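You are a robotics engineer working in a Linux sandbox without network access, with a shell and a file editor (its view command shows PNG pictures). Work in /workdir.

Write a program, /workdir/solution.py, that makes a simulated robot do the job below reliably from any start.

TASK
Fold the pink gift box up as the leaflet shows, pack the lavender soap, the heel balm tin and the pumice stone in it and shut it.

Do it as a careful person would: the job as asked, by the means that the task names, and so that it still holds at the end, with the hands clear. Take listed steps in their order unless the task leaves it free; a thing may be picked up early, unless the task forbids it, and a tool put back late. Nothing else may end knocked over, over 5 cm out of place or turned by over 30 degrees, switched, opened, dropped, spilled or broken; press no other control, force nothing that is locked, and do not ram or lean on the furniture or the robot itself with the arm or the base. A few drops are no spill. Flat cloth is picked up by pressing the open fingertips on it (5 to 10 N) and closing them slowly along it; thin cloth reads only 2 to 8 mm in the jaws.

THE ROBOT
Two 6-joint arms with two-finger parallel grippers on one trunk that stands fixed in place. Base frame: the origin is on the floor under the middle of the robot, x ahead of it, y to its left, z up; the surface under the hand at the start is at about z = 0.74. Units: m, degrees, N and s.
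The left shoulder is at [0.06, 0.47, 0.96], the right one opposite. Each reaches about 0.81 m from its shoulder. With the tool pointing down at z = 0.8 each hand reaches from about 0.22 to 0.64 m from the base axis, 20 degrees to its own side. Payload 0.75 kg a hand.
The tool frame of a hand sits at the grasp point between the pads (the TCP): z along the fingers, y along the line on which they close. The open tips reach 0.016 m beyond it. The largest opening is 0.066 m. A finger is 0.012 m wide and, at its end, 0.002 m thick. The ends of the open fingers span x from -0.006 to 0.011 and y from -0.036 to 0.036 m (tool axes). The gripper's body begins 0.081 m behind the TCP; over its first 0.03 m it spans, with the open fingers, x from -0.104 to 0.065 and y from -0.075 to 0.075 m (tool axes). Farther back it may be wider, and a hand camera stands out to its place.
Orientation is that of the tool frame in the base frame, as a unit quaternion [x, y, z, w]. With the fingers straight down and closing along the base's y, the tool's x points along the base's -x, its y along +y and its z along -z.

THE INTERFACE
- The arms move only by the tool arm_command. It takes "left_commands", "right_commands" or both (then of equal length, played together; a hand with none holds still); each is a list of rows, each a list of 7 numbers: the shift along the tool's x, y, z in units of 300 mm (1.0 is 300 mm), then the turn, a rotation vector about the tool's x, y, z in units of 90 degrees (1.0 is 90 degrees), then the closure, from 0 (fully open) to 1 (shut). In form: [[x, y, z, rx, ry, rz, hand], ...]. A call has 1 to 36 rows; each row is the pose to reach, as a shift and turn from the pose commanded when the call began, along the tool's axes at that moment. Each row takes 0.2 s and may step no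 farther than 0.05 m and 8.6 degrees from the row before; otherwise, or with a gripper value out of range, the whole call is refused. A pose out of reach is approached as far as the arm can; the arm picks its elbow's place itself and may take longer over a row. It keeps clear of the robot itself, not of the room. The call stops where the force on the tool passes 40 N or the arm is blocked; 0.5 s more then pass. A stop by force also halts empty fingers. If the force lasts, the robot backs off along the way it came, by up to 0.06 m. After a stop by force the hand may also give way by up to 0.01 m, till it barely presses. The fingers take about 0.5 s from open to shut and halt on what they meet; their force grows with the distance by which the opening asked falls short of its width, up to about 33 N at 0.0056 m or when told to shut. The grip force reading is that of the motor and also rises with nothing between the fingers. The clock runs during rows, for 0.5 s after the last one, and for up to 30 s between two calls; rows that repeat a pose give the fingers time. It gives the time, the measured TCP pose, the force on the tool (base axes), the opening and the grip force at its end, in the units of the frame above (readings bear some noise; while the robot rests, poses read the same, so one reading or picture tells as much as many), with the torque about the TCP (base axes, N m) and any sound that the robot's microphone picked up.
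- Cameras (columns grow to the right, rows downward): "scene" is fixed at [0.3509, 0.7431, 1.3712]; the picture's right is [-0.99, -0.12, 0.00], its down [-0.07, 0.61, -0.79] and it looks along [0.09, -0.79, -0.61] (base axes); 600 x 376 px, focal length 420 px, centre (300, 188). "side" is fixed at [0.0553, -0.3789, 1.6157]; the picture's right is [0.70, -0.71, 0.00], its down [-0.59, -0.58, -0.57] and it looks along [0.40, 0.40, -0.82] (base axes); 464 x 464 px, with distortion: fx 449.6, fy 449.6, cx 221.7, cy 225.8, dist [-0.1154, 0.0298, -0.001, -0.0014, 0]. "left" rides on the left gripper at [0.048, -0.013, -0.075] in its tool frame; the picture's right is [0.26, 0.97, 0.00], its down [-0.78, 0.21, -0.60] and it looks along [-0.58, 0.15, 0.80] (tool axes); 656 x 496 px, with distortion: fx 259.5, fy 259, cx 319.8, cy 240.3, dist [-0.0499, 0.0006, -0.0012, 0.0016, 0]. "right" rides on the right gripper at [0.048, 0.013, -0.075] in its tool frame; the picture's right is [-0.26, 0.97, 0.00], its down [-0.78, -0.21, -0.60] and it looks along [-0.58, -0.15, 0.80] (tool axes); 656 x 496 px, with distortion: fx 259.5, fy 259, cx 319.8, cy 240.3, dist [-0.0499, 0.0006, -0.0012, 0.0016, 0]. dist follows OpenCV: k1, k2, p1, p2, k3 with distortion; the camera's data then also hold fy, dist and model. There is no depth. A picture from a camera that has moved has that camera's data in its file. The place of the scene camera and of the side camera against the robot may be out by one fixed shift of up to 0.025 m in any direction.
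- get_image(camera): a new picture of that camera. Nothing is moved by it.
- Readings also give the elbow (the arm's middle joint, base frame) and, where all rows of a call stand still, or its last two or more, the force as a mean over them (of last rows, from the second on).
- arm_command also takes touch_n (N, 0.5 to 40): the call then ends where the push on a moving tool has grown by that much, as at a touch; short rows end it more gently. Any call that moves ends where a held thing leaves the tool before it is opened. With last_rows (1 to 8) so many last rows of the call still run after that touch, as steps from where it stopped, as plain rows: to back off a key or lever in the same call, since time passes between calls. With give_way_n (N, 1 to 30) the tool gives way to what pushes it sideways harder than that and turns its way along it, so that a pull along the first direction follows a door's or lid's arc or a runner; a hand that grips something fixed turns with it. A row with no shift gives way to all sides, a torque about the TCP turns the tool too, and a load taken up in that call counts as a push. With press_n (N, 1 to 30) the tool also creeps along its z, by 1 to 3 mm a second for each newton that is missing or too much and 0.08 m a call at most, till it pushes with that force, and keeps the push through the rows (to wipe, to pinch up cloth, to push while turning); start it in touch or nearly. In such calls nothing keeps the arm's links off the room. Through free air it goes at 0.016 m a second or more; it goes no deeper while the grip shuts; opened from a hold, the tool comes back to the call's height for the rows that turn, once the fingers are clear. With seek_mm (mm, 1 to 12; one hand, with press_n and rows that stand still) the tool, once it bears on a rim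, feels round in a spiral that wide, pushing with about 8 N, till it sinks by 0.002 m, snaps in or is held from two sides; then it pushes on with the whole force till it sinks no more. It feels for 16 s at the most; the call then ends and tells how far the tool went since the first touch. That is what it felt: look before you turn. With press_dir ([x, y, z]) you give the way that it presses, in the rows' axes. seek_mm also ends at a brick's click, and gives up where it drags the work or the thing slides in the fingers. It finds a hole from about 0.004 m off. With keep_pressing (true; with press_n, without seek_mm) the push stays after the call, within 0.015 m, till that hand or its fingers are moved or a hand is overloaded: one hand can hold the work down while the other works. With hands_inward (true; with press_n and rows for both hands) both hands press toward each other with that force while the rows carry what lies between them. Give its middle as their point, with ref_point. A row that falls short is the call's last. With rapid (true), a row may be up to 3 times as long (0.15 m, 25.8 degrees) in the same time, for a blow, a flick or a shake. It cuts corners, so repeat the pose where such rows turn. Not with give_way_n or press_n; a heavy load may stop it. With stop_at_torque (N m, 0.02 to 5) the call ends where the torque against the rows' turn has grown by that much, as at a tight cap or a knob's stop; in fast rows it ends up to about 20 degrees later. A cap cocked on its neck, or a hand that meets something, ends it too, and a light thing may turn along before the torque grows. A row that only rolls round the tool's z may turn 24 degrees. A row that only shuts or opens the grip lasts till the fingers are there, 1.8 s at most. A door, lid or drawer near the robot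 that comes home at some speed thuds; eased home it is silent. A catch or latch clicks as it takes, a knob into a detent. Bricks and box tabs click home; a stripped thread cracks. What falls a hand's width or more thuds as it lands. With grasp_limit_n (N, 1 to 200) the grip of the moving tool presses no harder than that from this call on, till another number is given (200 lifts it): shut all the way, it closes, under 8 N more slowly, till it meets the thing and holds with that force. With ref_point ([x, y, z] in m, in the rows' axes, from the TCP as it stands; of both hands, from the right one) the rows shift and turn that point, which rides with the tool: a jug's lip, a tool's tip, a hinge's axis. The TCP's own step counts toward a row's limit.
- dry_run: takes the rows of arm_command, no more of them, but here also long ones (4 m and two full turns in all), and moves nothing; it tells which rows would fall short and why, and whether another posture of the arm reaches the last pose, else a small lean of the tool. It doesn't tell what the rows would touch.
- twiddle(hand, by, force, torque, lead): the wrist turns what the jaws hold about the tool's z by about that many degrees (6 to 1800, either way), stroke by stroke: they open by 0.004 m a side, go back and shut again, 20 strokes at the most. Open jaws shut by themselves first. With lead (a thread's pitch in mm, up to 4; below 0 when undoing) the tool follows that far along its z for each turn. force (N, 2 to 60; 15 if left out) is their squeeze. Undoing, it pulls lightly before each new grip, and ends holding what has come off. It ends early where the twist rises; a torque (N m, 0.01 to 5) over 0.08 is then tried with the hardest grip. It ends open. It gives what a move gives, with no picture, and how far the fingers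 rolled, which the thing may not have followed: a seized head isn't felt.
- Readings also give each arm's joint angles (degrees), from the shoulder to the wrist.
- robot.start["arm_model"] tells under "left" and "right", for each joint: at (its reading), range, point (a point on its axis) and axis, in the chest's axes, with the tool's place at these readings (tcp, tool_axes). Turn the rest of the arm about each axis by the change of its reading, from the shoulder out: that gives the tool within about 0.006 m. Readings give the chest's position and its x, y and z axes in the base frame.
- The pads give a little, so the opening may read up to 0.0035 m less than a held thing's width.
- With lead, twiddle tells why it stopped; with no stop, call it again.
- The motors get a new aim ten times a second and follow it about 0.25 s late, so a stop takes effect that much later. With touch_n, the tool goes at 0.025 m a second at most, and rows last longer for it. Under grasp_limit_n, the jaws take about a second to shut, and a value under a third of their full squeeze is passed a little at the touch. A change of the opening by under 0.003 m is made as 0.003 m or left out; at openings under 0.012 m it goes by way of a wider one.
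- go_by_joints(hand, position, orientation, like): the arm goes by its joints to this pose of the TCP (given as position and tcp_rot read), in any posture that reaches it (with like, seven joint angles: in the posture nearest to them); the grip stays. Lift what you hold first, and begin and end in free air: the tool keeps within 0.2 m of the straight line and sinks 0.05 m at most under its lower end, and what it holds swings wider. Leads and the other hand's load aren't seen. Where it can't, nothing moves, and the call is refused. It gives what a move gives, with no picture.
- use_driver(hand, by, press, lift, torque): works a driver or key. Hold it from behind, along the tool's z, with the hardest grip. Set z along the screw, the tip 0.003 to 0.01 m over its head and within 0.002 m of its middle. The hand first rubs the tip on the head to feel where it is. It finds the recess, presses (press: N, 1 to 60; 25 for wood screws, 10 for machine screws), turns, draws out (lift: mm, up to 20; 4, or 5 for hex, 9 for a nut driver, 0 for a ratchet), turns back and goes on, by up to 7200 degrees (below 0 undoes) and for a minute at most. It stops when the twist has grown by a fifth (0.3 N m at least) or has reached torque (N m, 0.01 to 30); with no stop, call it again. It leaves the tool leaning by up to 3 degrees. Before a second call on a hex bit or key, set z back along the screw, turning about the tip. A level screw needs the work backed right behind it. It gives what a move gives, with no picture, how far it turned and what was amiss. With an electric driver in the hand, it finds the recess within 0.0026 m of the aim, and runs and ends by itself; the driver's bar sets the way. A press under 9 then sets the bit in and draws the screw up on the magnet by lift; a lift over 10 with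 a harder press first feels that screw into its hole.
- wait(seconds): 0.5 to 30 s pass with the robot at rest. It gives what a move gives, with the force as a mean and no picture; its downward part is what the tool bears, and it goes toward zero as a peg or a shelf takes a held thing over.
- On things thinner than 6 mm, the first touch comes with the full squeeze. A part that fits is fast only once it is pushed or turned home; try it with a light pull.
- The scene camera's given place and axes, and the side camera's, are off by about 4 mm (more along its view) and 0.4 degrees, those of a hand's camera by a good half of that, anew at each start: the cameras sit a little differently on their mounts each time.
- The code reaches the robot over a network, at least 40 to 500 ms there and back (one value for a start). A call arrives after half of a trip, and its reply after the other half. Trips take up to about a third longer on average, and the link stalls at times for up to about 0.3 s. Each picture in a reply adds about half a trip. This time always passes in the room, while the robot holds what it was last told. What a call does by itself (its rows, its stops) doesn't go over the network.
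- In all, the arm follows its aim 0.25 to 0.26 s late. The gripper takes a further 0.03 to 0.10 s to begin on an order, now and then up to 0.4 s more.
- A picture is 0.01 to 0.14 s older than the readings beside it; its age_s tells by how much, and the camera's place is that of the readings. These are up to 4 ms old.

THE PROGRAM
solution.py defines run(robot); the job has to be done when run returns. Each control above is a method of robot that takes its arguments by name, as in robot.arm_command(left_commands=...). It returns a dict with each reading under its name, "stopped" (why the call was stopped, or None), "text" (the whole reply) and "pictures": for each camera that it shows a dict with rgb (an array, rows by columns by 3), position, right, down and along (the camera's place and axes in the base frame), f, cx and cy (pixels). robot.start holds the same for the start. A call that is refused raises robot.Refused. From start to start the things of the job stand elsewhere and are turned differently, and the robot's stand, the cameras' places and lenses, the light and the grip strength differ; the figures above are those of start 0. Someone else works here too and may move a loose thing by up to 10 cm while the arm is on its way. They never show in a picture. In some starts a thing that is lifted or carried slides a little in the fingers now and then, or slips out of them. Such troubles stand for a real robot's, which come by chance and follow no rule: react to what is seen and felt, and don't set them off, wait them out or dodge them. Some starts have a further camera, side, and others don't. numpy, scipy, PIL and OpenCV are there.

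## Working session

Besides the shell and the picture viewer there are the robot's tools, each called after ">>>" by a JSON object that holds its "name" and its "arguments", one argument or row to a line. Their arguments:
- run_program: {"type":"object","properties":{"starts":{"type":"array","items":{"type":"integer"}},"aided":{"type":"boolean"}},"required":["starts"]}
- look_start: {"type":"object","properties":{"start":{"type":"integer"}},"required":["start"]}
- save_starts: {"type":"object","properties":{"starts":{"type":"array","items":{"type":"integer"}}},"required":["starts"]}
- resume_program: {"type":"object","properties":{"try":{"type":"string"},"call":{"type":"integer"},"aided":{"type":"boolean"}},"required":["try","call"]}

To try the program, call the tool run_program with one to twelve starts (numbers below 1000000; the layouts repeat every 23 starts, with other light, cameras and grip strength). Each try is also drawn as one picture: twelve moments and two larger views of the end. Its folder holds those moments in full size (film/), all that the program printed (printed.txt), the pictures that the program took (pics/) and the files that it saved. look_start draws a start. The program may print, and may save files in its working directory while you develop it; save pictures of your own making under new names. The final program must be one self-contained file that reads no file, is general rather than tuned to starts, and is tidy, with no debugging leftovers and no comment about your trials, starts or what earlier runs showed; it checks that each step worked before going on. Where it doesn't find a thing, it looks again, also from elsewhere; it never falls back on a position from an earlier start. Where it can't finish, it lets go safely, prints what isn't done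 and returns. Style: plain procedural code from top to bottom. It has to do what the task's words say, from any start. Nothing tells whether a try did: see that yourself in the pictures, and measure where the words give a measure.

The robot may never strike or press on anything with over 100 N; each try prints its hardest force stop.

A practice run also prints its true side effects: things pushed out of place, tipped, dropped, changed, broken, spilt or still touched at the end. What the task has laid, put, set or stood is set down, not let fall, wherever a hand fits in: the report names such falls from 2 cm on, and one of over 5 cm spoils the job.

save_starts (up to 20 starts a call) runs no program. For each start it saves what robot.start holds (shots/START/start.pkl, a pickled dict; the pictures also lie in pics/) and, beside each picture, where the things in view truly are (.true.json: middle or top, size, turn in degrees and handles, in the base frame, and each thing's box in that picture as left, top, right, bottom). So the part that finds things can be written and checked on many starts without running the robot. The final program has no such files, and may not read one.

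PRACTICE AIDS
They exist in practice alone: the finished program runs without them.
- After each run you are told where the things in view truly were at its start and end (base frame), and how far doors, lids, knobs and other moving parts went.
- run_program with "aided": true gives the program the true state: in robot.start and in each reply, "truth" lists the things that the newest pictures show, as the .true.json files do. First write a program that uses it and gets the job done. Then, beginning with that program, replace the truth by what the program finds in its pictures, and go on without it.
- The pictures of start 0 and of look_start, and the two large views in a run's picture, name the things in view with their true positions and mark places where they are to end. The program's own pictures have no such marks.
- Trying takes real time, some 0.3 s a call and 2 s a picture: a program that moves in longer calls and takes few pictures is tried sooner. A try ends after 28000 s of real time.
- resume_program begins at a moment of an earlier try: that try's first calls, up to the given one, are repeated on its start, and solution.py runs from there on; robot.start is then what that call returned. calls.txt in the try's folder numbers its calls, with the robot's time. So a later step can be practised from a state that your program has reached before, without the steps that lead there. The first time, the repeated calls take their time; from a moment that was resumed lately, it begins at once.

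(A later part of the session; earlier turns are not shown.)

```bash
cd /workdir && cat p2_vision.py && cat hook.py && cat mk S L
```

```text
# ---------------------------------------------------------------- pictures

def picture(camera):
    """A new picture without distortion: its camera's true pose and what its colours show."""
    shot = call('get_image', camera=camera)['pictures'][camera]
    f, centre = shot['f'], np.array([shot['cx'], shot['cy']])
    K = np.array([[f, 0, centre[0]], [0, shot.get('fy', f), centre[1]], [0, 0, 1]])
    rgb = cv2.undistort(np.ascontiguousarray(shot['rgb']), K, np.array(shot.get('dist', [0.0] * 5)), None,
                        np.array([[f, 0, centre[0]], [0, f, centre[1]], [0, 0, 1]]))
    R = Rotation.from_matrix(np.column_stack([shot['right'], shot['down'], shot['along']])).as_matrix()
    t = np.array(shot['position']) * 1000
    pic = dict(camera=camera, f=f, centre=centre, **colours(rgb))
    if camera not in HANDS:
        return dict(pic, R=link['scene'][0] @ R, t=link['scene'][0] @ t + link['scene'][1])
    p0, R0 = read_pose(camera)
    pic.update(joints=joints(camera), seat=(R0.T @ R, R0.T @ (t - p0)))
    return on_hand(pic, arms[camera]['offset'], arms[camera]['mount'])


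def on_hand(pic, offset, mount):
    """Places a hand's picture, for these joint offsets and this shift and turn of its camera."""
    p, R, _ = forward(pic['camera'], pic['joints'] + offset)
    return dict(pic, R=R @ rotation(mount[3:]) @ pic['seat'][0], t=p + R @ (pic['seat'][1] + mount[:3]))


def colours(rgb):
    """Sorts the pixels by colour, with the table as the reference for the camera's colour cast."""
    r, g, b = cv2.split(cv2.GaussianBlur(rgb.astype(np.float32), (0, 0), 0.7) + 8)
    redness, yellowness = np.log(r / g), np.log(g / b)
    table = (redness < -0.18) & (g > 60)
    light = 120.0
    if table.mean() > 0.02:
        redness -= np.clip(np.median(redness[table]) + 0.39, -0.1, 0.15)
        yellowness -= np.clip(np.median(yellowness[table]) - 0.03, -0.1, 0.17)
        light = np.median(g[table])
    pink = (redness > 0.13) & (redness > yellowness * 2 + 0.15) & (yellowness > -0.2 - redness / 8) & (r > 70)
    green = (redness < -0.15) & (yellowness > 0.25)
    teal = (redness < -0.17) & ~green
    purple = (yellowness < -0.18) & ~pink & (b > 70)
    return dict(pink=pink, teal=teal, green=green, purple=purple, glare=(r > 250) & ~teal, dark=g < 0.55 * light,
                contrast=g * (np.exp(redness) - 1), evidence=pink.astype(np.float32) - teal,
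                brightness=np.maximum(r, g))


def project(pic, points):
    q = (points - pic['t']) @ pic['R']
    return pic['f'] * q[..., :2] / np.maximum(q[..., 2:], 10) + pic['centre']


def edge_normals(pic, points, directions):
    along = project(pic, points + directions) - project(pic, points)
    return along[:, ::-1] * [1, -1] / (np.linalg.norm(along, axis=1)[:, None] + 1e-9)


def pick_pixels(layer, uv):
    return cv2.remap(layer.astype(np.float32), uv.astype(np.float32), None, cv2.INTER_LINEAR)


def from_above(pic, layer, cell, height):
    """A layer of a picture laid out on a level plane: rows along x from 0, columns along y from -600."""
    x, y = np.mgrid[0:900:cell, -600:650:cell]
    points = np.dstack([x, y, np.full(x.shape, height)])
    return pick_pixels(layer, project(pic, points)) * ((points - pic['t']) @ pic['R'][:, 2] > 10)


# ---------------------------------------------------------------- seeing the box
# A shape is the box's x, y, z, roll, pitch and yaw, followed by the angles of HINGES.

def present_shape():
    x, y, yaw = box['pose']
    return np.array([x, y, TABLE, 0, 0, yaw] + [box['angles'][name] for name in HINGES], float)


def shape_frame(shape):
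    return rotation(np.radians([shape[3], shape[4], 0])) @ turn(Z, shape[5]), shape[:3]


def outline(shape):
    """The outline samples of a shape in the base frame, and their panels' orientations."""
    Rb, tb = shape_frame(shape)
    poses = panel_poses(dict(zip(HINGES, shape[6:]))).values()
    R = np.array([Rb @ R for R, _ in poses])[SAMPLE_PANEL]
    t = np.array([Rb @ t + tb for _, t in poses])[SAMPLE_PANEL]
    return np.einsum('nij,nj->ni', R, SAMPLE_PLACE) + t, R


def silhouette(size, uv):
    mask = np.zeros(size, np.uint8)
    for k in range(len(PANELS)):
        cv2.fillPoly(mask, [np.int32(np.round(uv[SAMPLE_PANEL == k] * 8))], 1, shift=3)
    return mask


def match_edges(pic, points, R, width):
    """Pairs the samples on the silhouette with the pink-to-teal edges within width pixels of them."""
    uv = project(pic, points)
    normal = edge_normals(pic, points, np.einsum('nij,nj->ni', R, SAMPLE_ALONG))
    across = uv[:, None] + np.array([-3.0, 3.0])[:, None] * normal[:, None]
    without_slits = cv2.morphologyEx(silhouette(pic['pink'].shape, uv), cv2.MORPH_CLOSE, np.ones((7, 7), np.uint8))
    inside = pick_pixels(without_slits, across)
    sense = np.round(inside[:, 0] - inside[:, 1])
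    normal = normal * sense[:, None]
    seen = (uv > 4).all(1) & (uv < np.array(pic['pink'].shape[::-1]) - 5).all(1)
    index = np.flatnonzero(SAMPLE_USABLE & (sense != 0) & seen & ((points - pic['t']) @ pic['R'][:, 2] > 40))
    if not len(index):
        return index, uv[index], normal[index], 0, 0
    uv, normal = uv[index], normal[index]
    half_thickness = np.abs(((project(pic, points[index] + R[index, :, 2]) - uv) * normal).sum(1))
    steps = np.arange(-width - 3, width + 3.1, 0.5)
    line = uv[:, None] + (steps + half_thickness[:, None])[..., None] * normal[:, None]
    contrast, card, table = (pick_pixels(layer, line) for layer in
                             (pic['contrast'], pic['pink'] | pic['glare'], pic['teal']))
    drop = contrast[:, 3:-7] - contrast[:, 7:-3]
    merit = drop * (card[:, :-10] > 0.5) * (table[:, 10:] > 0.5) * np.exp(-(steps[5:-5] / width) ** 2 / 2)
    best = np.clip(merit.argmax(1), 1, merit.shape[1] - 2)
    before, peak, after = (drop[np.arange(len(best)), best + k] for k in (-1, 0, 1))
    off = steps[5:-5][best] + np.clip(0.25 * (before - after) / np.minimum(before - 2 * peak + after, -1e-3), -0.5, 0.5)
    found = merit.max(1) > 8
    fits = found & (np.abs(off) < 2)
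    clear = ((card + table)[:, [len(steps) // 2 - 6, len(steps) // 2 + 6]] > 0.5).all(1)
    return index[found], (uv + off[:, None] * normal)[found], normal[found], fits.sum(), (fits | clear).sum()


def refine(pics, shape, spread, widths=(10, 6, 4, 3, 3), play=0.7):
    """Fits a shape to the edges in pictures. Each number may move by about its spread, and each
    picture by play pixels. Also gives how many edge samples fit, and their share of those in view."""
    free = np.flatnonzero(spread)
    prior, shape = shape, shape.copy()
    firmness = np.r_[1 / spread[free], np.full(2 * len(pics), 1 / play)]
    for width in widths:
        points, R = outline(shape)
        nudged = [outline(shape + 0.01 * np.eye(len(shape))[k])[0] for k in free]
        A, b, fitting, visible = [], [], 0, 0
        for n, pic in enumerate(pics):
            index, target, normal, fits, clear = match_edges(pic, points, R, width)
            uv = project(pic, points[index])
            shifts = np.zeros((len(index), 2 * len(pics)))
            shifts[:, 2 * n:2 * n + 2] = normal
            slopes = [((project(pic, other[index]) - uv) * normal).sum(1) * 100 for other in nudged]
            A.append(np.column_stack(slopes + [shifts]))
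            b.append(((target - uv) * normal).sum(1))
            fitting, visible = fitting + fits, visible + clear
        A, b = np.vstack(A), np.concatenate(b)
        pull = np.r_[(prior - shape)[free], np.zeros(2 * len(pics))] * firmness ** 2
        step = np.zeros(len(firmness))
        for scale in (width, width / 2, width / 4):
            weight = 0.5 / (1 + ((A @ step - b) / scale) ** 2)
            step = np.linalg.solve(A.T @ (A * weight[:, None]) + np.diag(firmness ** 2), A.T @ (b * weight) + pull)
        shape[free] += step[:len(free)]
    return shape, fitting, fitting / max(visible, 1)


def search(pics, shape, reach, turns):
    """Slides and turns a shape over the table to where it covers most pink and least table."""
    cell, half = 4, 90
    maps = [from_above(pic, pic['evidence'], cell, TABLE) for pic in pics]
    x, y = np.mgrid[0:900:cell, -600:650:cell]
    too_far = np.hypot(x - shape[0], y - shape[1]) > reach
    best, most = shape, -np.inf
    for change in turns:
        trial = shape.copy()
        trial[5] = (shape[5] + change + 180) % 360 - 180
        points, total = outline(trial)[0], 0
        for pic, evidence in zip(pics, maps):
            rays = points - pic['t']
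            shadow = pic['t'] + rays * ((TABLE - pic['t'][2]) / np.minimum(rays[:, 2], -20))[:, None]
            stencil = silhouette((2 * half + 1,) * 2, (shadow - shape[:3])[:, 1::-1] / cell + half)
            total = total + cv2.filter2D(evidence, -1, np.float32(stencil), borderType=cv2.BORDER_CONSTANT)
        total[too_far] = -np.inf
        k = total.argmax()
        if total.flat[k] > most:
            trial[:2] = x.flat[k], y.flat[k]
            best, most = trial, total.flat[k]
    return best


def scan(pics, shape, hinge):
    """Swings one hinge to where the shape covers most pink and least table."""
    k, best, most = 6 + HINGES.index(hinge), shape, -np.inf
    for angle in np.r_[shape[k], np.arange(-40 if 'ear' in hinge else 0, 116, 4.0)]:
        trial = shape.copy()
        trial[k] = angle
        points = outline(trial)[0]
        total = sum(pic['evidence'][silhouette(pic['pink'].shape, project(pic, points)) > 0].sum() for pic in pics)
        total -= 5 * abs(angle - shape[k])
        if total > most:
            best, most = trial, total
    return best


def look(*hands, bent=()):
    """Measures the box anew with the scene camera and these hands; bent names the hinges worked on."""
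    pics = [picture(camera) for camera in ('scene', *hands)]
    last = present_shape()
    rigid = np.r_[8, 8, 0, 0, 0, 4, np.zeros(len(HINGES))]
    supple = rigid + np.r_[np.zeros(6), [10 if name in bent else 1.5 * (abs(box['angles'][name]) > 4) for name in HINGES]]
    fits = []
    for reach in (0, 200):
        shape = search(pics, last, reach, np.arange(-45, 46, 5)) if reach else last
        shape = refine(pics, shape, rigid, (12, 8, 5))[0]
        for hinge in bent:
            shape = scan(pics, shape, hinge)
        fits.append(refine(pics, shape, supple))
        if fits[-1][1] > 40 and fits[-1][2] > 0.85:
            break
    shape, count, share = max(fits, key=lambda fit: fit[1])
    if count < 40 or share < 0.65:
        raise Trouble('the box is not seen clearly')
    box.update(pose=shape[[0, 1, 5]], angles=dict(zip(HINGES, shape[6:])))


def look_before_touching(*hands):
    before = box['pose']
    look(*hands)
    if np.abs(box['pose'] - before).max() > 12:
        raise Trouble('the box has been moved')


def survey(bent=()):
    """Measures the box from the lookouts, and from other places if it isn't seen well there."""
    park(*HANDS)
    for shift in (None, np.array([-50, 0, 40]), np.array([60, 40, -20])):
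        try:
            if shift is not None:
                swing(left=lookout('left', shift), right=lookout('right', shift * [1, -1, 1]))
            return look(*HANDS, bent=bent if shift is None else (*bent, *HINGES))
        except Trouble as trouble:
            print(f'Looking again: {trouble}')
    raise Stuck('the box cannot be made out')


# ---------------------------------------------------------------- calibration

def see_flat(pic, tilt):
    """The pose that the flat blank seems to have in one picture and the edges that fit it, or None."""
    shape = search([pic], present_shape(), 130, np.arange(-12, 13, 3))
    spread = np.r_[30, 30, 25, tilt, tilt, 5, np.zeros(len(HINGES))]
    shape, count, share = refine([pic], shape, spread, (20, 14, 8, 5, 3, 3, 3), play=0.01)
    if count < 30 or share < 0.82:
        return None
    index, target, normal, _, _ = match_edges(pic, *outline(shape), 3)
    return dict(pic=pic, pose=shape_frame(shape), points=SAMPLE_PLACE[index], target=target, normal=normal)


def find_mount(pics):
    """How far a hand's camera sits from its nominal place, judged by where it sees the open fingers."""
    corners = np.array([[16, 53.2, -20], [10, 33, 16], [-1, 32.8, 16], [-20.9, 39.7, -30]])
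    samples = [((a + s * (b - a)) * [1, side, 1], (a - b) * [side, 1, side] / 50)
               for side in (-1, 1) for a, b, count in zip(corners, corners[1:], (10, 4, 10))
               for s in np.linspace(0.15, 0.85, count)]
    points, directions = map(np.array, zip(*samples))
    pic = dict(pics[0], R=pics[0]['seat'][0], t=pics[0]['seat'][1])
    brightness, shift = np.mean([each['brightness'] for each in pics], axis=0), ZERO
    for width in (16, 12, 8, 5, 3):
        uv, normal = project(pic, points - shift), edge_normals(pic, points - shift, directions)
        steps = np.arange(-width - 1, width + 1.1, 0.25)
        profile = pick_pixels(brightness, uv[:, None] + steps[:, None] * normal[:, None])
        target = uv + steps[4:-4][(profile[:, 8:] - profile[:, :-8]).argmax(1)][:, None] * normal
        shift = least_squares(lambda m: np.r_[((project(pic, points - m) - target) * normal).sum(1), m / 2],
                              shift, loss='cauchy', f_scale=width / 4).x
    return shift


def solve_calibration(views, mounts):
    """Fits the blank's pose and each arm's joint offsets and camera mount to the edges seen.
    Gives each view's misfit in pixels."""
    prior = np.r_[box['pose'], np.ravel([np.r_[np.zeros(6), mounts[hand], ZERO] for hand in HANDS])]
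    spread = np.r_[30, 30, 5, np.tile(np.r_[np.radians([0.9, 0.7, 0.8, 2.2, 2.2, 2.2]), [0.4] * 3, [0.004] * 3], 2)]

    def misfits(v):
        own, errors = dict(zip(HANDS, v[3:].reshape(2, 2, 6))), []
        for view in views:
            uv = project(on_hand(view['pic'], *own[view['pic']['camera']]),
                         view['points'] @ turn(Z, v[2]).T + [v[0], v[1], TABLE])
            errors.append(((uv - view['target']) * view['normal']).sum(1))
        return errors

    def costs(u):
        errors = np.concatenate(misfits(prior + u * spread))
        return np.r_[errors / np.sqrt(9 + 4 * np.abs(errors)), u]

    v = prior + least_squares(costs, np.zeros(len(prior)), ftol=1e-4).x * spread
    box['pose'] = v[:3]
    for hand, (offset, mount) in zip(HANDS, v[3:].reshape(2, 2, 6)):
        arms[hand].update(aim=arms[hand]['aim'] + offset - arms[hand]['offset'], offset=offset, mount=mount)
    return [np.median(np.abs(errors)) for errors in misfits(v)]


def calibrate():
    """Finds the flat blank and uses it as a target to calibrate both arms and the scene camera."""
    box.update(pose=np.array([400.0, 0.0, 0.0]), angles=dict.fromkeys(HINGES, 0.0))
    park(*HANDS)
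    pics = [picture(camera) for camera in ('scene', *HANDS)]
    box['pose'] = search(pics, present_shape(), 400, np.arange(-180, 180, 5))[[0, 1, 5]]
    views, mounts, misfits = [], dict.fromkeys(HANDS, ZERO), []
    for hand, s in (('left', 1), ('right', -1)):
        over, pics = np.array([min(box['pose'][0], 440), np.clip(box['pose'][1], -60, 60), TABLE]), []
        for target in (waypoint(over + [-20, s * 70, 150], lean(20, s * 124, 180 - s * 31)),
                       waypoint(over + [-30, s * 40, 100], lean(22, s * 104, s * 90)),
                       waypoint(over + [50, s * 90, 130], lean(17, s * 110, s * 100)),
                       waypoint(over + [-10, s * 50, 130], lean(20, s * 110, -s * 110)),
                       waypoint(over + [-90, s * 30, 120], lean(20, s * 120, 180)), lookout(hand)):
            if posture(hand, target['p'], target['R']) is None:
                continue
            swing(**{hand: target})
            pics.append(picture(hand))
            mounts[hand], view = find_mount(pics), see_flat(pics[-1], 4)
            if view:
                views.append(view)
                misfits = solve_calibration(views, mounts)
        if sum(view['pic']['camera'] == hand for view in views) < 3:
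            raise Trouble(f'the {hand} camera sees too little of the blank')
    if max(misfits) > 1.8:
        del views[np.argmax(misfits)]
        if max(solve_calibration(views, mounts)) > 1.8:
            raise Trouble('the views of the blank disagree')
    link['scene'] = (np.eye(3), ZERO)
    view = see_flat(picture('scene'), 0.5)
    if not view:
        raise Trouble('the scene camera sees too little of the blank')
    (Rb, tb), (R, t) = box_frame(), view['pose']
    link['scene'] = (Rb @ R.T, tb - Rb @ R.T @ t)


# ---------------------------------------------------------------- seeing the gifts

def find_gifts(pic):
    """name: (x, y, heading of the long side) of each gift that lies in full view in a picture."""
    cell = 2
    other = ~(pic['teal'] | pic['pink'] | pic['dark']) | pic['green'] | pic['purple']
    other, green, purple, ground = (from_above(pic, layer, cell, TABLE + 13) > 0.5 for layer in
                                    (other, pic['green'], pic['purple'], pic['teal'] | pic['pink']))
    disc = cv2.getStructuringElement(cv2.MORPH_ELLIPSE, (5, 5))
    blobs = cv2.morphologyEx(cv2.morphologyEx(np.uint8(other), cv2.MORPH_OPEN, disc), cv2.MORPH_CLOSE, disc)
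    gifts = {}
    for contour in cv2.findContours(blobs, cv2.RETR_EXTERNAL, cv2.CHAIN_APPROX_NONE)[0]:
        if not 1100 < cv2.contourArea(contour) * cell ** 2 < 7000:
            continue
        blob = cv2.fillConvexPoly(np.zeros_like(blobs), cv2.convexHull(contour), 1)
        ring = cv2.dilate(blob, disc, iterations=3) > cv2.dilate(blob, disc)
        places = np.argwhere(blob) * cell + [0, -600]
        variance, axes = np.linalg.eigh(np.cov(places.T))
        name = ('heel balm tin' if green[blob > 0].mean() > 0.3 else
                'lavender soap' if purple[blob > 0].mean() > 0.2 else 'pumice stone')
        clear = ground[ring].mean()
        if variance[0] > 50 and clear > gifts.get(name, (0.55,))[0]:
            gifts[name] = (clear, np.r_[places.mean(0), np.degrees(np.arctan2(axes[1, 1], axes[0, 1]))])
    return {name: pose for name, (_, pose) in gifts.items()}




# ================================================================ development hook
import pickle, time, sys, traceback
np.set_printoptions(linewidth=200, suppress=True, precision=1)
_D = dict(T={}, n=0, step=0, pics=0, looks=[], t0=time.time())
_f = open('log.txt', 'w')
def _log(*a): print(*a, file=_f, flush=True)
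def _tn(n): return {'flap': 'lid flap'}.get(n, n.replace('near', 'left').replace('far', 'right').replace('wing', 'lid wing'))
def _sn(n): return ''.join(w[0] for w in n.split()) if ' ' in n else n
def _tpose():
    T = _D['T']
    if 'pink gift box' not in T: return None
    b = T['pink gift box']; return np.array([b['centre'][0] * 1000, b['centre'][1] * 1000, b['yaw']])
def _tang(*names): return ' '.join(f"{_sn(n)}={_D['T'][_tn(n)]['now']:.0f}" for n in names if _tn(n) in _D['T'])
def _caller(): return '/'.join([f.name for f in traceback.extract_stack() if not f.name.startswith(('_', '<')) and f.name not in ('go', 'move', 'call', 'run', 'achieve', 'start_crease', 'stand_up', 'look', 'look_before_touching')][-2:])
_call0, _look0, _achieve0, _picture0, _refine0, _solve0, _gifts0, _move0 = call, look, achieve, picture, refine, solve_calibration, find_gifts, move
def _call(name, **k):
    _D['n'] += 1; rep = _call0(name, **k)
    for t in rep.get('truth', []) or []: _D['T'][t['name'].replace('pink gift box ', '')] = t
    if rep.get('stopped'): _log('   STOP', _D['n'], _caller(), rep['stopped'][:110])
    for l in rep['text'].split('\n'):
        if 'heard' in l or 'short' in l: _log('   TXT', _D['n'], _caller(), l[:150])
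    if name == 'wait' and _D.get('hinges'): _log('   held', _tang(*_D['hinges']))
    return rep
def _move(ways, **k):
    _move0(ways, **k); c = _caller()
    for h in ways:
        e = tool(h)[0] - aimed(h)[0]; F = np.array(link['readings'][h + '_ft_force'])
        _D.setdefault('hist', []).append((h, arms[h]['aim'] - arms[h]['offset'], arms[h]['command'], joints(h), F, arms[h]['push'], arms[h]['lag']))
        if any(v in c for v in VERBOSE): _log('     .', _D['n'], c, h[0], 'tip', fingertip(h), 'err', e, 'F', F, f"w={opening(h):.1f}/{link['readings'][h + '_finger_force']:.0f}", _tang(*_D.get('hinges', [])), _tpose())
def _picture(camera):
    pic = _picture0(camera); _D['pics'] += 1; _D.setdefault('recent', []).append((_D['pics'], camera, pic['R'], pic['t'])); return pic
def _refine(*a, **k):
    r = _refine0(*a, **k); _D['fit'] = r[1:]; return r
def _look(*hands, bent=()):
    _D['recent'] = []; before = present_shape(); ok = False
    try: _look0(*hands, bent=bent); ok = True
    finally:
        tp, T = _tpose(), _D['T']; truth = {n: T[_tn(n)]['now'] for n in HINGES if _tn(n) in T}
        _D['looks'].append(dict(pics=_D['recent'], before=before, bent=list(bent), after=present_shape(), pose=tp, angles=truth, where=_caller(), ok=ok))
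        e = 0 * box['pose'] if tp is None else box['pose'] - tp
        odd = ' '.join(f'{_sn(n)}={angle(n):.0f}' + (f'({truth[n]:.0f})' if n in truth else '') for n in HINGES if n in bent or abs(angle(n) - truth.get(n, angle(n))) > 6)
        if len(hands) == 2 or not ok or np.abs(e).max() > 2.2 or _D['fit'][1] < 0.85:
            _log(f"  {len(_D['looks']) - 1} {_caller().split('/')[-1]}{'' if ok else ' FAILED'}", box['pose'], 'err', e, f"{_D['fit'][0]}/{_D['fit'][1]:.2f}", odd)
def _solve(views, mounts):
    w = _solve0(views, mounts)
    _D['cal'] = f"calib {np.array(w)} err {None if _tpose() is None else box['pose'] - _tpose()} " + ' '.join(f"{np.degrees(arms[h]['offset'])}{arms[h]['mount'][:3]}" for h in HANDS); return w
def _gifts(pic):
    g = _gifts0(pic); T = _D['T']
    _log('   gifts', _D['pics'], pic['camera'], *[f"{n[:4]} {p - np.r_[np.array(T[n]['centre'][:2]) * 1000, p[2] - (p[2] - T[n]['yaw'] + 90) % 180 + 90] if n in T else p}" for n, p in g.items()]); return g
def _dump():
    pickle.dump(dict(looks=_D['looks'], hist=_D.get('hist'), views=_D.get('views'), arms=arms), open('looks.pkl', 'wb'))
class _End(BaseException): pass
def _achieve(what, place, hinges, *a):
    _D['step'] += 1
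    if RESUME and _D['step'] < RESUME[1]: return
    if RESUME and _D['step'] == RESUME[1]:
        s = pickle.load(open(f'/workdir/runs/{RESUME[0]}/s{RESUME[1]}.pkl', 'rb')); arms.update(s['arms']); box.update(s['box']); link.update(s['link']); _D.update(n=s['n'], T=s['T'])
    if _D['step'] > LAST: raise _End
    if 'cal' in _D: _log(_D.pop('cal'))
    pickle.dump(dict(arms=arms, box=box, link={k: v for k, v in link.items() if k != 'robot'}, n=_D['n'], T=_D['T']), open(f"s{_D['step']}.pkl", 'wb')); _dump()
    _log(f"S{_D['step']} call {_D['n']} t={link['readings']['time_s']:.0f} real={time.time() - _D['t0']:.0f} {what}"); _D['hinges'] = hinges + (['near side', 'far side', 'near front ear', 'far front ear'] if 'lock' in what else ['flap', 'near wing', 'far wing'] if 'shut' in what else [])
    if ONCE: a = (lambda done=a[0]: done() or (_ for _ in ()).throw(_End), *a[1:])
    _achieve0(what, place, hinges, *a)
call, look, achieve, picture, refine, solve_calibration, find_gifts, move = _call, _look, _achieve, _picture, _refine, _solve, _gifts, _move
_print0, _run0 = print, run
def print(*a, **k):
    _print0(*a, **k)
    if 'file' not in k: _print0('!!', *a, file=_f, flush=True)
def run(robot):
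    global get_ready
    if RESUME: get_ready = lambda: box.update(angles={})
    for t in robot.start.get('truth', []) or []: _D['T'][t['name'].replace('pink gift box ', '')] = t
    _log('clock', time.strftime('%H:%M:%S'))
    try: _run0(robot)
    except _End: pass
    except Exception: _log(traceback.format_exc())
    _dump(); _log(f"END t={link['readings']['time_s']:.0f} real={time.time() - _D['t0']:.0f}", _tang(*HINGES), *[f"{n[:4]} {in_box(np.array(_D['T'][n]['centre']) * 1000)}" for n in GIFTS if n in _D['T'] and 'pose' in box])
#!/bin/bash
# ./mk [LAST] [RESUME] [VERBOSE] [ONCE]
cd /workdir; cat p1_base.py p2_vision.py p3_ops.py > main.py; python3 -m py_compile main.py
(cat main.py; echo; echo "LAST, RESUME, VERBOSE, ONCE = ${1:-99}, ${2:-None}, ${3:-[]}, ${4:-0}"; cat hook.py) > solution.py; python3 -m py_compile solution.py
#!/bin/bash
# ./S dir step regex [width] : compact view of one step
./L $1 220 "$3" | awk '/^===/{n++} n==1' | awk -v s="^S$2 " '$0 ~ s {p=1; print; next} /^S[0-9]/ {p=0} p' | sed -E "s/ ($3) / /; s/ tip / /; s/ err / /; s/ F / /; s/lock_front|fold_front\///g" | cut -c1-${4:-140}
#!/bin/bash
# ./L pattern [width] [regex of move lines to show]
for d in $(ls -d /workdir/runs/${1}*); do echo "=== $(basename $d)"; sed 's/  */ /g; s/\[ /[/g; s/ \]/]/g; s/array//g; s/\([0-9]\)\.\([] ]\)/\1\2/g; s/; the commanded pose.*//; s/ (the readings.*//' $d/log.txt | awk -v p="${3:-NONE}" '!/^ \. / || $0 ~ p' | sed -E 's/^ \. ([0-9]+) [a-z_]+\//.\1 /' | cut -c1-${2:-120}; done
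```

```bash
cd /workdir && ./S 046_start13 20 "shut|raise_lid" 170
```

```text
S20 call 501 t=884 real=1239 shutting the lid
.505 pinch r [-94.1 -11.4 40.6] [-2.4 -1.3 -1.3] [-3.1 -3.4 3.5] w=36.0/0 bw=18 lid=-1 flap=66 nw=93 fw=99 [379 -38 1]
.508 r [-91.5 -9.1 41.2] [-0.1 0.8 -0.8] [-2.2 -3.8 15.7] w=2.0/24 bw=18 lid=-1 flap=66 nw=93 fw=99 [378 -38 1]
 1 [381.3 -37.4 1.2] [3.3 0.6 0.2] 386/0.97 wt=87(81) bw=19(18) lid=-1(-1) nfe=83(90) fbe=91(84)
.511 swing l [-0.1 288.6 112.1] [-0.1 -0.8 -0.3] [1.5 -0.7 2.3] w=0.0/18 bw=18 lid=-1 flap=66 nw=93 fw=99 [379 -38 1]
.513 l [0.2 11.6 151.3] [0.3 -1.6 0.6] [-5.1 8.3 -0.1] w=0.0/20 bw=90 lid=34 flap=66 nw=93 fw=99 [379 -38 1]
.514 r [-93.6 -94.8 112.5] [-1.2 0.4 -0.2] [3.2 4.3 -4.2] w=24.1/0 bw=90 lid=33 flap=66 nw=93 fw=99 [378 -40 1]
.515 swing r [-1.7 -192 145.2] [-1.6 0.8 -1.3] [-6.3 -0.2 1.2] w=0.0/19 bw=90 lid=33 flap=66 nw=93 fw=99 [378 -40 1]
.516 l [-1.6 -27.5 108.1] [-1.6 0.3 0.4] [-4.9 6.7 2] w=0.0/19 bw=90 lid=60 flap=66 nw=93 fw=99 [378 -40 1]
.517 r [-0.6 -92.5 108.9] [-0.6 -0.7 0.5] [-5.1 -3 2] w=0.0/19 bw=90 lid=61 flap=66 nw=93 fw=99 [378 -40 1]
.518 r [-0.7 -59.6 85.2] [-0.7 1.1 1.7] [-4.6 -6.4 3.7] w=0.0/18 bw=90 lid=69 flap=96 nw=93 fw=99 [378 -38 1]
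.519 l [0.1 -34.7 88.3] [0.1 0.8 -1.9] [-5.8 7.7 3] w=0.0/20 bw=90 lid=78 flap=92 nw=93 fw=99 [378 -30 1]
.519 r [-1.4 -59.3 60.3] [-1.4 2.4 0.8] [-4.7 -5.2 3.8] w=0.0/19 bw=90 lid=78 flap=92 nw=93 fw=99 [378 -30 1]
.520 r [-0.9 -53.9 60.5] [-1 1.8 0.9] [-4 -6 4.6] w=0.0/19 bw=90 lid=79 flap=92 nw=93 fw=99 [378 -24 1]
.521 l [-0.1 -38.2 77.2] [-0.1 0.4 -2.5] [-3.8 7.2 2.7] w=0.0/19 bw=90 lid=83 flap=92 nw=92 fw=98 [378 -24 1]
.521 r [-4.3 -56.5 60] [-4.2 6.1 -0.6] [4.8 3.8 -3.9] w=0.0/18 bw=90 lid=83 flap=92 nw=92 fw=98 [378 -24 1]
.522 r [-0.6 -101.2 86.2] [-0.6 1.6 -0.2] [5.1 3.2 -4.8] w=0.0/18 bw=90 lid=83 flap=92 nw=92 fw=98 [378 -24 1]
.523 l [-0.2 -39.7 68.5] [-0.2 0.5 -3.3] [-5.2 6.7 3.2] w=0.0/19 bw=90 lid=86 flap=91 nw=92 fw=98 [378 -24 1]
.524 r [-0.2 -140.6 115.7] [-0.2 2.2 -0.8] [5.4 2.2 -3.3] w=0.0/19 bw=90 lid=87 flap=91 nw=92 fw=98 [378 -24 1]
.525 l [-2.8 -40.3 46.8] [-2.8 1.4 -7.1] [1.3 -1.2 18.7] w=0.0/19 bw=90 lid=94 flap=86 nw=92 fw=98 [378 -24 1]
 held bw=90 lid=94 flap=86 nw=92 fw=98
.527 lift l [-1.8 -44.5 153.7] [-1.7 -2.5 -0.2] [0.2 -1 -4.4] w=0.0/19 bw=90 lid=95 flap=85 nw=92 fw=98 [378 -24 1]
 2 survey [381.5 -23.5 1.1] [3.5 0.5 0.1] 619/0.98 bw=86(88) lid=92(95)
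!! The box is folded, packed and shut.
END t=956 real=1380 fw=90 wt=81 iw=98 bw=88 lid=95 flap=85 ns=90 nfe=90 nbe=90 nw=92 fs=90 ffe=90 fbe=90 fw=98 heel [-49 -24.6 15] pumi [38.1 -24.3 14] lave [-5.9 28.6 15
```

View /workdir/runs/046_start13/film.png

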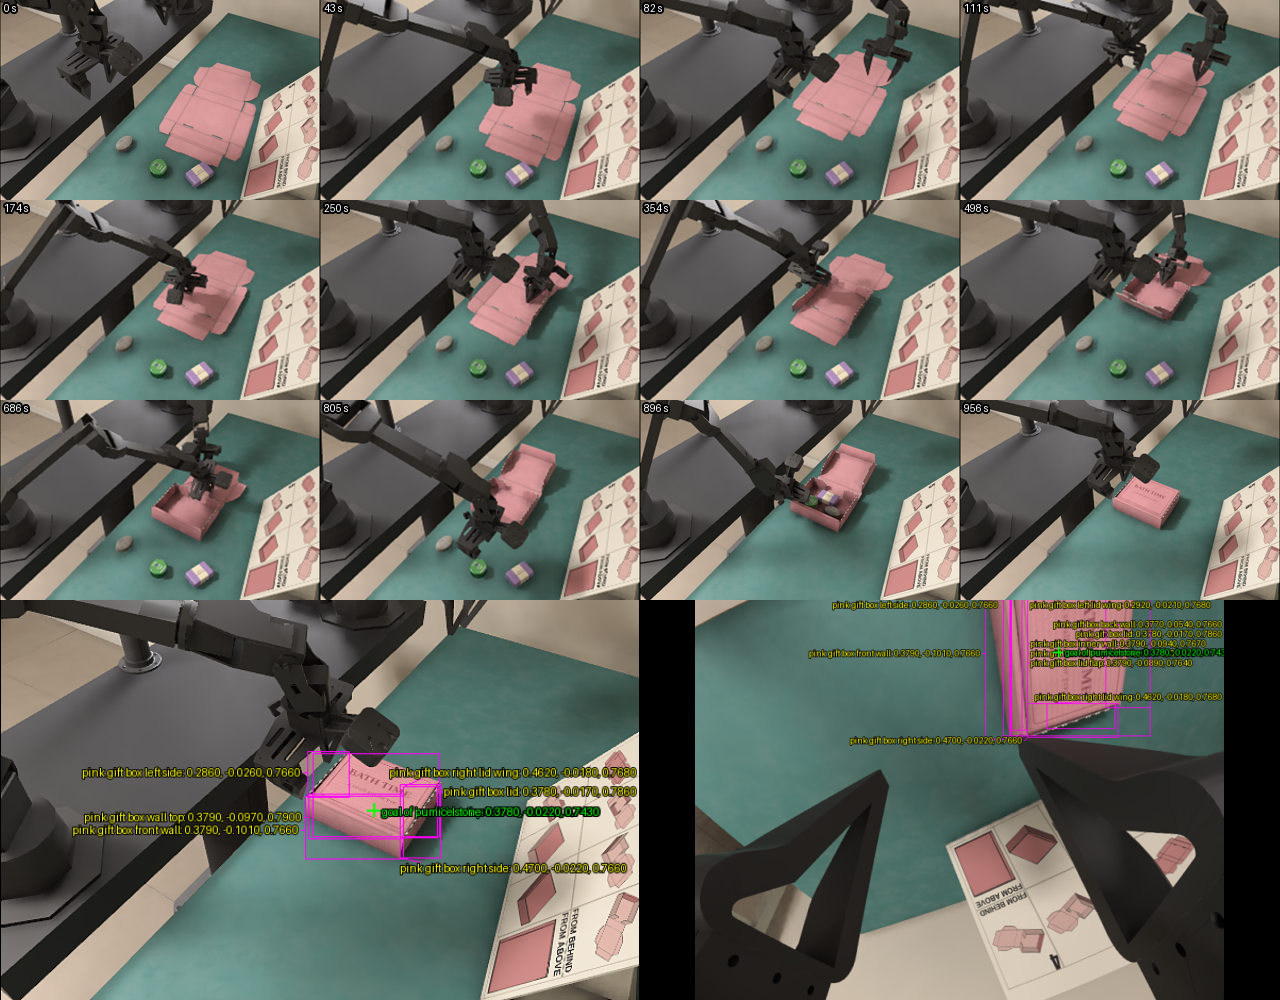

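```bash
cd /workdir && ./L 044 130 | grep -E "^===|!!|STOP|TXT|^END|FAILED|calib" | cut -c1-170 | head -90
```

```text
=== 044_start1
calib [0.2 0.4 0.2 0.2 0.4 0.3 0.2 0.4 0.3 0.4 0.3 0.4] err [8.3 1.4 0.4] [-0 0.3 -0.6 0.1 -1.6 3.3][-5.1 0.4 7.6] [1.2 0.1 -0.4 -
 STOP 279 fold_front/lock_front stopped in row 4 (right hand): the held thing left the tool
 TXT 284 fold_front/lock_front heard: click, click
!! The box is folded, packed and shut.
END t=1077 real=1797 fw=90 wt=80 iw=99 bw=90 lid=92 flap=87 ns=90 nfe=90 nbe=90 nw=98 fs=90 ffe=90 fbe=90 fw=98 heel [-56.7 -20.6 
=== 044_start13
calib [0.3 0.2 0.2 0.3 0.3 0.2 0.3 0.6 0.3 0.4 0.4 0.5] err [2 0.5 -0.3] [0.7 -0.2 0.3 -1.7 -1.5 0][-0.9 -1.8 -0.1] [-0.6 0 0.2 1.
 TXT 287 fold_front/lock_front heard: click, click
 STOP 521 shut_lid/shut stopped in row 8 (left hand): the force on the tool passed its limit at 40 N
!! shutting the lid: stopped in row 8 (left hand): the force on the tool passed its limit at 40 N
 STOP 548 shut_lid/shut stopped in row 8 (left hand): the force on the tool passed its limit at 46 N
!! shutting the lid: stopped in row 8 (left hand): the force on the tool passed its limit at 46 N
 STOP 576 shut_lid/shut stopped in row 8 (left hand): the force on the tool passed its limit at 45 N
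!! shutting the lid: stopped in row 8 (left hand): the force on the tool passed its limit at 45 N
 STOP 613 shut_lid/shut stopped in row 8 (left hand): the force on the tool passed its limit at 41 N
!! shutting the lid: stopped in row 8 (left hand): the force on the tool passed its limit at 41 N
!! Stopped at: shutting the lid. Not done: shutting the box
END t=1200 real=2111 fw=89 wt=95 iw=84 bw=71 lid=59 flap=-16 ns=90 nfe=90 nbe=88 nw=89 fs=90 ffe=90 fbe=88 fw=94 heel [-45.4 -13.2
=== 044_start2
calib [0.4 0.7 0.2 0.4 0.4 0.3 0.2 0.3 0.3 0.4 0.2 0.5] err [-3.8 -0.9 -0.2] [-0.7 -0.2 -0.3 2.4 1.6 -2.5][1.7 0.6 -4] [0.6 -0.3 0
 STOP 248 fold_front/lock_front stopped in row 4 (right hand): the held thing left the tool
 TXT 253 fold_front/lock_front heard: click, click
!! The box is folded, packed and shut.
END t=889 real=1569 fw=90 wt=80 iw=98 bw=87 lid=93 flap=87 ns=90 nfe=90 nbe=90 nw=93 fs=90 ffe=90 fbe=90 fw=98 heel [-41.7 -19.7 1
=== 044_start20
calib [0.4 0.3 0.2 0.5 0.7 0.4 0.6 0.7 0.3 0.6 0.6 1.5] err [-6.8 1 0.3] [-1 -0 -0.1 2.7 2.4 0][1.4 0.1 -2.2] [-1.9 -0.6 1.3 5 0.6
 STOP 317 fold_front/lock_front stopped in row 4 (right hand): the held thing left the tool
 TXT 321 fold_front/lock_front heard: click, click
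 STOP 552 shut_lid/shut stopped in row 8 (left hand): the force on the tool passed its limit at 40 N
!! shutting the lid: stopped in row 8 (left hand): the force on the tool passed its limit at 40 N
!! shutting the lid: the fingers missed the card
!! Backing off: the robot refused: row 1 steps farther than a row can; nothing moved
!! Backing off: the robot refused: row 1 steps farther than a row can; nothing moved
!! Stopped at: the robot refused: row 1 steps farther than a row can; nothing moved. Not done: shutting the box
END t=1117 real=1831 fw=89 wt=95 iw=84 bw=90 lid=74 flap=95 ns=90 nfe=90 nbe=90 nw=91 fs=90 ffe=90 fbe=90 fw=99 heel [-37.2 -16.7 
=== 044_start5
calib [0.3 0.2 0.3 0.3 0.3 0.3 0.3 0.2 0.3 0.3 0.3 0.3] err [-5.4 1.4 -0.4] [0.7 0.2 0.1 -1.9 1.1 1.1][-3.9 0 -0.2] [-1 -0.5 0.3 3
 STOP 254 fold_front/lock_front stopped in row 4 (right hand): the held thing left the tool
 TXT 258 fold_front/lock_front heard: click, click
!! shutting the lid: the fingers missed the card
!! Backing off: the robot refused: row 1 steps farther than a row can; nothing moved
!! Backing off: the robot refused: row 1 steps farther than a row can; nothing moved
!! Stopped at: the robot refused: row 1 steps farther than a row can; nothing moved. Not done: shutting the box
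END t=1017 real=1685 fw=89 wt=95 iw=84 bw=90 lid=74 flap=94 ns=90 nfe=90 nbe=90 nw=92 fs=90 ffe=90 fbe=90 fw=94 heel [-38.9 -23.2 
=== 044_start7
calib [0.5 0.4 0.3 0.4 0.5 0.3 0.3 0.2 0.3 0.2 0.4 0.4] err [1.6 2.7 -0.4] [1.1 0.2 -0 -3.7 -0.8 -3.1][-1.9 -1.3 -0.1] [0.4 0.2 -0
 TXT 248 fold_front/lock_front heard: click, click
 STOP 249 fold_front/lock_front stopped in row 2 (right hand): the force on the tool passed its limit at 46 N
!! locking the inner wall: stopped in row 2 (right hand): the force on the tool passed its limit at 46 N
 STOP 353 fold_front/lock_front stopped in row 2 (right hand): the force on the tool passed its limit at 41 N
!! locking the inner wall: stopped in row 2 (right hand): the force on the tool passed its limit at 41 N
!! Stopped at: locking the inner wall. Not done: folding the front wall, folding the lid, packing the gifts, shutting the box
END t=732 real=1208 fw=89 wt=84 iw=95 bw=0 lid=-0 flap=0 ns=90 nfe=90 nbe=86 nw=1 fs=89 ffe=90 fbe=85 fw=1 heel [-54.9 -239.2 12] 
```

```bash
cd /workdir && ./L 044_start13 130 | head -120
```

```text
=== 044_start13
clock 07:02:00
calib [0.3 0.2 0.2 0.3 0.3 0.2 0.3 0.6 0.3 0.4 0.4 0.5] err [2 0.5 -0.3] [0.7 -0.2 0.3 -1.7 -1.5 0][-0.9 -1.8 -0.1] [-0.6 0 0.2 1.
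S1 call 31 t=50 real=64 starting the crease of the far side
 0 drag [476.9 -33 6.7] err [1.9 0 -0.3] 357/1.00 
 1 survey [422.6 23.8 2.7] err [1.6 0.8 -0.3] 403/1.00 
 2 drag [422.7 23.9 2.7] err [1.7 0.9 -0.3] 362/0.99 
 3 survey [410.5 35.5 1.7] err [1.5 0.5 -0.3] 397/1.00 
 4 pin [411.2 34.9 1.7] err [2.2 -0.1 -0.3] 250/0.97 
 6 survey [410.7 34.4 2.2] err [1.7 0.4 0.2] 399/1.00 fs=6(6)
 7 pin [411.6 34.3 2.2] err [2.6 0.3 0.2] 249/0.98 
 9 survey [418.8 33.3 3.3] err [1.8 0.3 0.3] 382/0.99 fs=17(17)
S2 call 97 t=154 real=225 folding the far side
 10 drag [417.6 34.1 3.2] err [0.6 1.1 0.2] 302/0.98 
 11 survey [410.7 36.9 2.1] err [1.7 -0.1 0.1] 393/1.00 
 13 overfold [411.2 38.1 2.1] err [2.2 0.1 0.1] 287/1.00 
 held fs=144
 14 survey [410.5 38.5 2.6] err [1.5 0.5 -0.4] 436/0.98 fs=88(85)
S3 call 129 t=205 real=305 starting the crease of the near side
 15 pin [411.4 39.8 2.7] err [2.4 1.8 -0.3] 318/0.99 
 17 survey [404.8 9.9 -0.3] err [2.8 0.9 -0.3] 367/0.93 ns=18(19)
S4 call 148 t=242 real=366 folding the near side
 held ns=147
 20 survey [405.3 8.6 -0.2] err [2.3 0.6 -0.2] 438/0.98 ns=89(86)
S5 call 167 t=279 real=419 folding the back ears in
 21 pin [405.6 8.2 -0.1] err [2.6 0.2 -0.1] 257/0.97 
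 22 fold_ears [406.6 9.8 -0.2] err [2.6 1.8 -0.2] 327/0.99 
 held fbe=147 nbe=-14
 held fbe=85 nbe=148
 23 survey [405.6 9.3 -0] err [1.6 0.3 -0] 437/0.98 nbe=86(86) fbe=91(85)
S6 call 195 t=344 real=542 folding the front ears in
 25 survey [384 -0.7 0.2] err [3 0.3 0.2] 448/0.99 
 26 pin [383.9 -0.9 0.2] err [2.9 0.1 0.2] 309/0.98 
 held ffe=147 nfe=-14
 held ffe=85 nfe=148
 28 survey [383.4 -1.5 -0.1] err [2.4 0.5 -0.1] 445/0.99 nfe=86(85) ffe=90(85) fbe=91(85)
S7 call 232 t=425 real=684 starting the crease of the front wall
 30 rock [384 -1.1 0] err [3 -0.1 0] 332/1.00 
 31 survey [389.4 26.9 -0.2] err [2.4 0.9 -0.2] 419/0.99 fw=18(18)
S8 call 251 t=458 real=740 raising the front wall
 33 raise_front [389.8 26.1 -0.1] err [2.8 1.1 -0.1] 291/0.97 fw=19(18) wt=-1(0)
 held fw=91 wt=33 iw=13
 34 survey [389.9 25.8 -0.1] err [2.9 0.8 -0.1] 515/0.97 fw=48(49) wt=8(15) iw=8(2) fbe=91(84)
S9 call 269 t=491 real=789 locking the inner wall
 35 pin [388.9 29 0.3] err [1.9 4 0.3] 334/0.94 wt=8(15) iw=8(2) fbe=91(84)
 36 lock_front [390.3 22.5 -0.1] err [2.3 -1.5 -0.1] 377/0.97 wt=8(15) iw=9(2) fbe=91(84)
 TXT 287 fold_front/lock_front heard: click, click
 37 survey [390.8 23.8 -0.3] err [2.8 -0.2 -0.3] 514/0.97 fw=89(90) wt=86(81) iw=104(98) fbe=91(84)
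S10 call 293 t=533 real=857 starting the crease of the far wing
 39 survey [403.2 -58.5 0] err [1.2 -0.5 0] 546/0.98 nfe=83(90) fbe=91(84)
 40 pin [405.6 -58.9 0.2] err [3.6 -0.9 0.2] 321/0.94 nfe=83(90) fbe=91(84)
 42 survey [405.8 -58.3 -0.2] err [0.8 -0.3 -0.2] 539/0.97 nfe=83(90) fbe=91(84) fw=20(16)
S11 call 322 t=584 real=937 starting the crease of the near wing
 43 pin [407.4 -57.7 -0.1] err [2.4 0.3 -0.1] 333/0.99 nfe=83(90) fbe=91(84)
 45 survey [387.2 -69.7 0.2] err [2.2 -0.7 0.2] 524/0.98 nw=18(18) fbe=91(84)
S12 call 340 t=618 real=994 starting the crease of the flap
 46 pin [387.9 -69.3 0.2] err [2.9 -0.3 0.2] 329/0.97 fbe=91(84)
 48 survey [403.2 -66.7 0.6] err [1.2 -0.7 -0.4] 547/0.99 flap=17(14) fbe=91(84)
S13 call 359 t=657 real=1071 folding the near wing
 49 pin [404.6 -66.4 0.7] err [2.6 -0.4 -0.3] 325/0.98 fbe=91(84)
 50 overfold [404.6 -65.5 0.8] err [2.6 0.5 -0.2] 364/0.99 fbe=91(84)
 held nw=157
 51 survey [403.4 -67.6 -0.3] err [1.4 -0.6 -0.3] 553/0.98 nw=97(93) fbe=91(84)
S14 call 380 t=694 real=1136 folding the far wing
 52 pin [404.7 -67.1 -0.2] err [2.7 -0.1 -0.2] 315/0.98 fbe=91(84)
 held fw=168
 54 survey [403.6 -67.1 0.3] err [0.6 -0.1 0.3] 566/0.99 flap=22(14) fbe=91(84) fw=100(99)
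S15 call 399 t=731 real=1201 folding the flap
 55 pin [405.7 -65.9 0.4] err [2.7 1.1 0.4] 372/0.99 flap=22(14) fbe=91(84)
 held flap=114
 57 survey [404.1 -66.7 0.2] err [1.1 -0.7 0.2] 574/0.98 flap=69(66) nfe=84(90) fbe=90(84)
S16 call 417 t=764 real=1260 starting the crease of the back wall
 58 pin [406 -65.8 0.5] err [3 0.2 0.5] 343/0.96 nfe=84(90) fbe=90(84)
 60 survey [381.4 -38.2 1.1] err [2.4 -0.2 0.1] 518/0.99 bw=17(18) fbe=91(84)
S17 call 436 t=802 real=1329 packing the heel balm tin
 gifts 164 scene lave [1.5 1.7 3.7] heel [0.8 1.2 34.4] pumi [0.4 1.1 8]
 gifts 165 right lave [3.1 -5.5 -32.4] heel [2.1 -0.3 0.3]
 61 pack [381.7 -37.8 1.1] err [2.7 0.2 0.1] 370/0.97 fbe=91(84)
 62 survey [381.6 -38.6 1.1] err [2.6 -0.6 0.1] 520/0.98 fbe=91(84)
S18 call 459 t=828 real=1370 packing the pumice stone
 gifts 172 scene lave [1.5 1.6 3.7] heel [-4.7 9.7 34.5] pumi [0.4 1.2 8]
 gifts 173 right pumi [1.7 0.8 -0]
 63 pack [381.8 -38.3 1] err [2.8 -0.3 0] 330/0.98 fbe=91(84)
 64 survey [381.7 -38.6 1.1] err [2.7 -0.6 0.1] 520/0.97 fbe=91(84)
S19 call 479 t=854 real=1411 packing the lavender soap
 gifts 180 scene lave [1.5 1.6 3.1] pumi [-1.8 5.4 7.9] heel [-4.7 9.7 34.9]
 gifts 181 right lave [0.4 -2.1 -0.5]
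 65 pack [381.9 -38.5 1] err [2.9 -0.5 0] 348/0.98 fbe=91(84)
 66 survey [382 -38.7 1.1] err [3 -0.7 0.1] 522/0.98 fbe=91(84)
S20 call 501 t=884 real=1455 shutting the lid
 68 shut [382.1 -37.9 1.2] err [3.1 1.1 0.2] 387/0.97 wt=87(81) bw=19(18) lid=-1(-1) nfe=83(90) fbe=91(84)
 STOP 521 shut_lid/shut stopped in row 8 (left hand): the force on the tool passed its limit at 40 N
!! shutting the lid: stopped in row 8 (left hand): the force on the tool passed its limit at 40 N
 69 survey [380.2 -42.4 -0.2] err [2.2 -0.4 -0.2] 487/0.97 wt=86(95) iw=102(84) bw=49(90) lid=44(43)
 STOP 548 shut_lid/shut stopped in row 8 (left hand): the force on the tool passed its limit at 46 N
!! shutting the lid: stopped in row 8 (left hand): the force on the tool passed its limit at 46 N
 72 survey [382.8 -48.4 0.6] err [1.8 0.6 -0.4] 479/0.91 wt=86(95) iw=102(84) bw=50(81) lid=44(44)
 74 shut [383.6 -48.6 0.7] err [2.6 -0.6 -0.3] 364/1.00 wt=87(95) iw=103(84) bw=49(50) lid=45(43) nfe=83(90) ffe=84(90)
 STOP 576 shut_lid/shut stopped in row 8 (left hand): the force on the tool passed its limit at 45 N
!! shutting the lid: stopped in row 8 (left hand): the force on the tool passed its limit at 45 N
 75 survey [387.4 -54.7 1.8] err [2.4 1.3 -0.2] 473/0.98 wt=87(95) iw=102(84) bw=52(81) lid=42(44) nfe=83(90) ffe=83(90)
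 77 survey [381.5 -44.2 -0.7] err [2.5 0.8 0.3] 460/0.91 wt=87(95) iw=102(84) nfe=84(90)
 79 shut [380.9 -44.8 -0.4] err [2.9 0.2 0.6] 366/1.00 wt=87(95) iw=103(84) bw=49(50) lid=45(44) nfe=83(90) ffe=83(90)
 STOP 613 shut_lid/shut stopped in row 8 (left hand): the force on the tool passed its limit at 41 N
!! shutting the lid: stopped in row 8 (left hand): the force on the tool passed its limit at 41 N
 80 survey [384.3 -52.1 1] err [1.3 0.9 0] 460/0.95 wt=87(95) iw=102(84) bw=52(82) lid=42(44) nfe=83(90) ffe=84(90)
 82 shut [383.2 -50.3 0.7] err [1.2 3.7 -0.3] 384/0.98 wt=87(95) iw=103(84) bw=53(51) lid=41(44) nfe=83(90) ffe=83(90)
 held bw=71 lid=96 flap=-66 nw=89 fw=94
 83 survey [386.3 -45.5 0.3] err [2.3 0.5 0.3] 464/0.90 wt=87(95) iw=102(84) bw=53(71) lid=58(59) flap=90(-16) nfe=83(90) ffe=83(9
!! Stopped at: shutting the lid. Not done: shutting the box
END t=1200 real=2111 fw=89 wt=95 iw=84 bw=71 lid=59 flap=-16 ns=90 nfe=90 nbe=88 nw=89 fs=90 ffe=90 fbe=88 fw=94 heel [-45.4 -13.2
```

```bash
cd /workdir && ./mk 99 None "['']"
```

```text
(no output)
```

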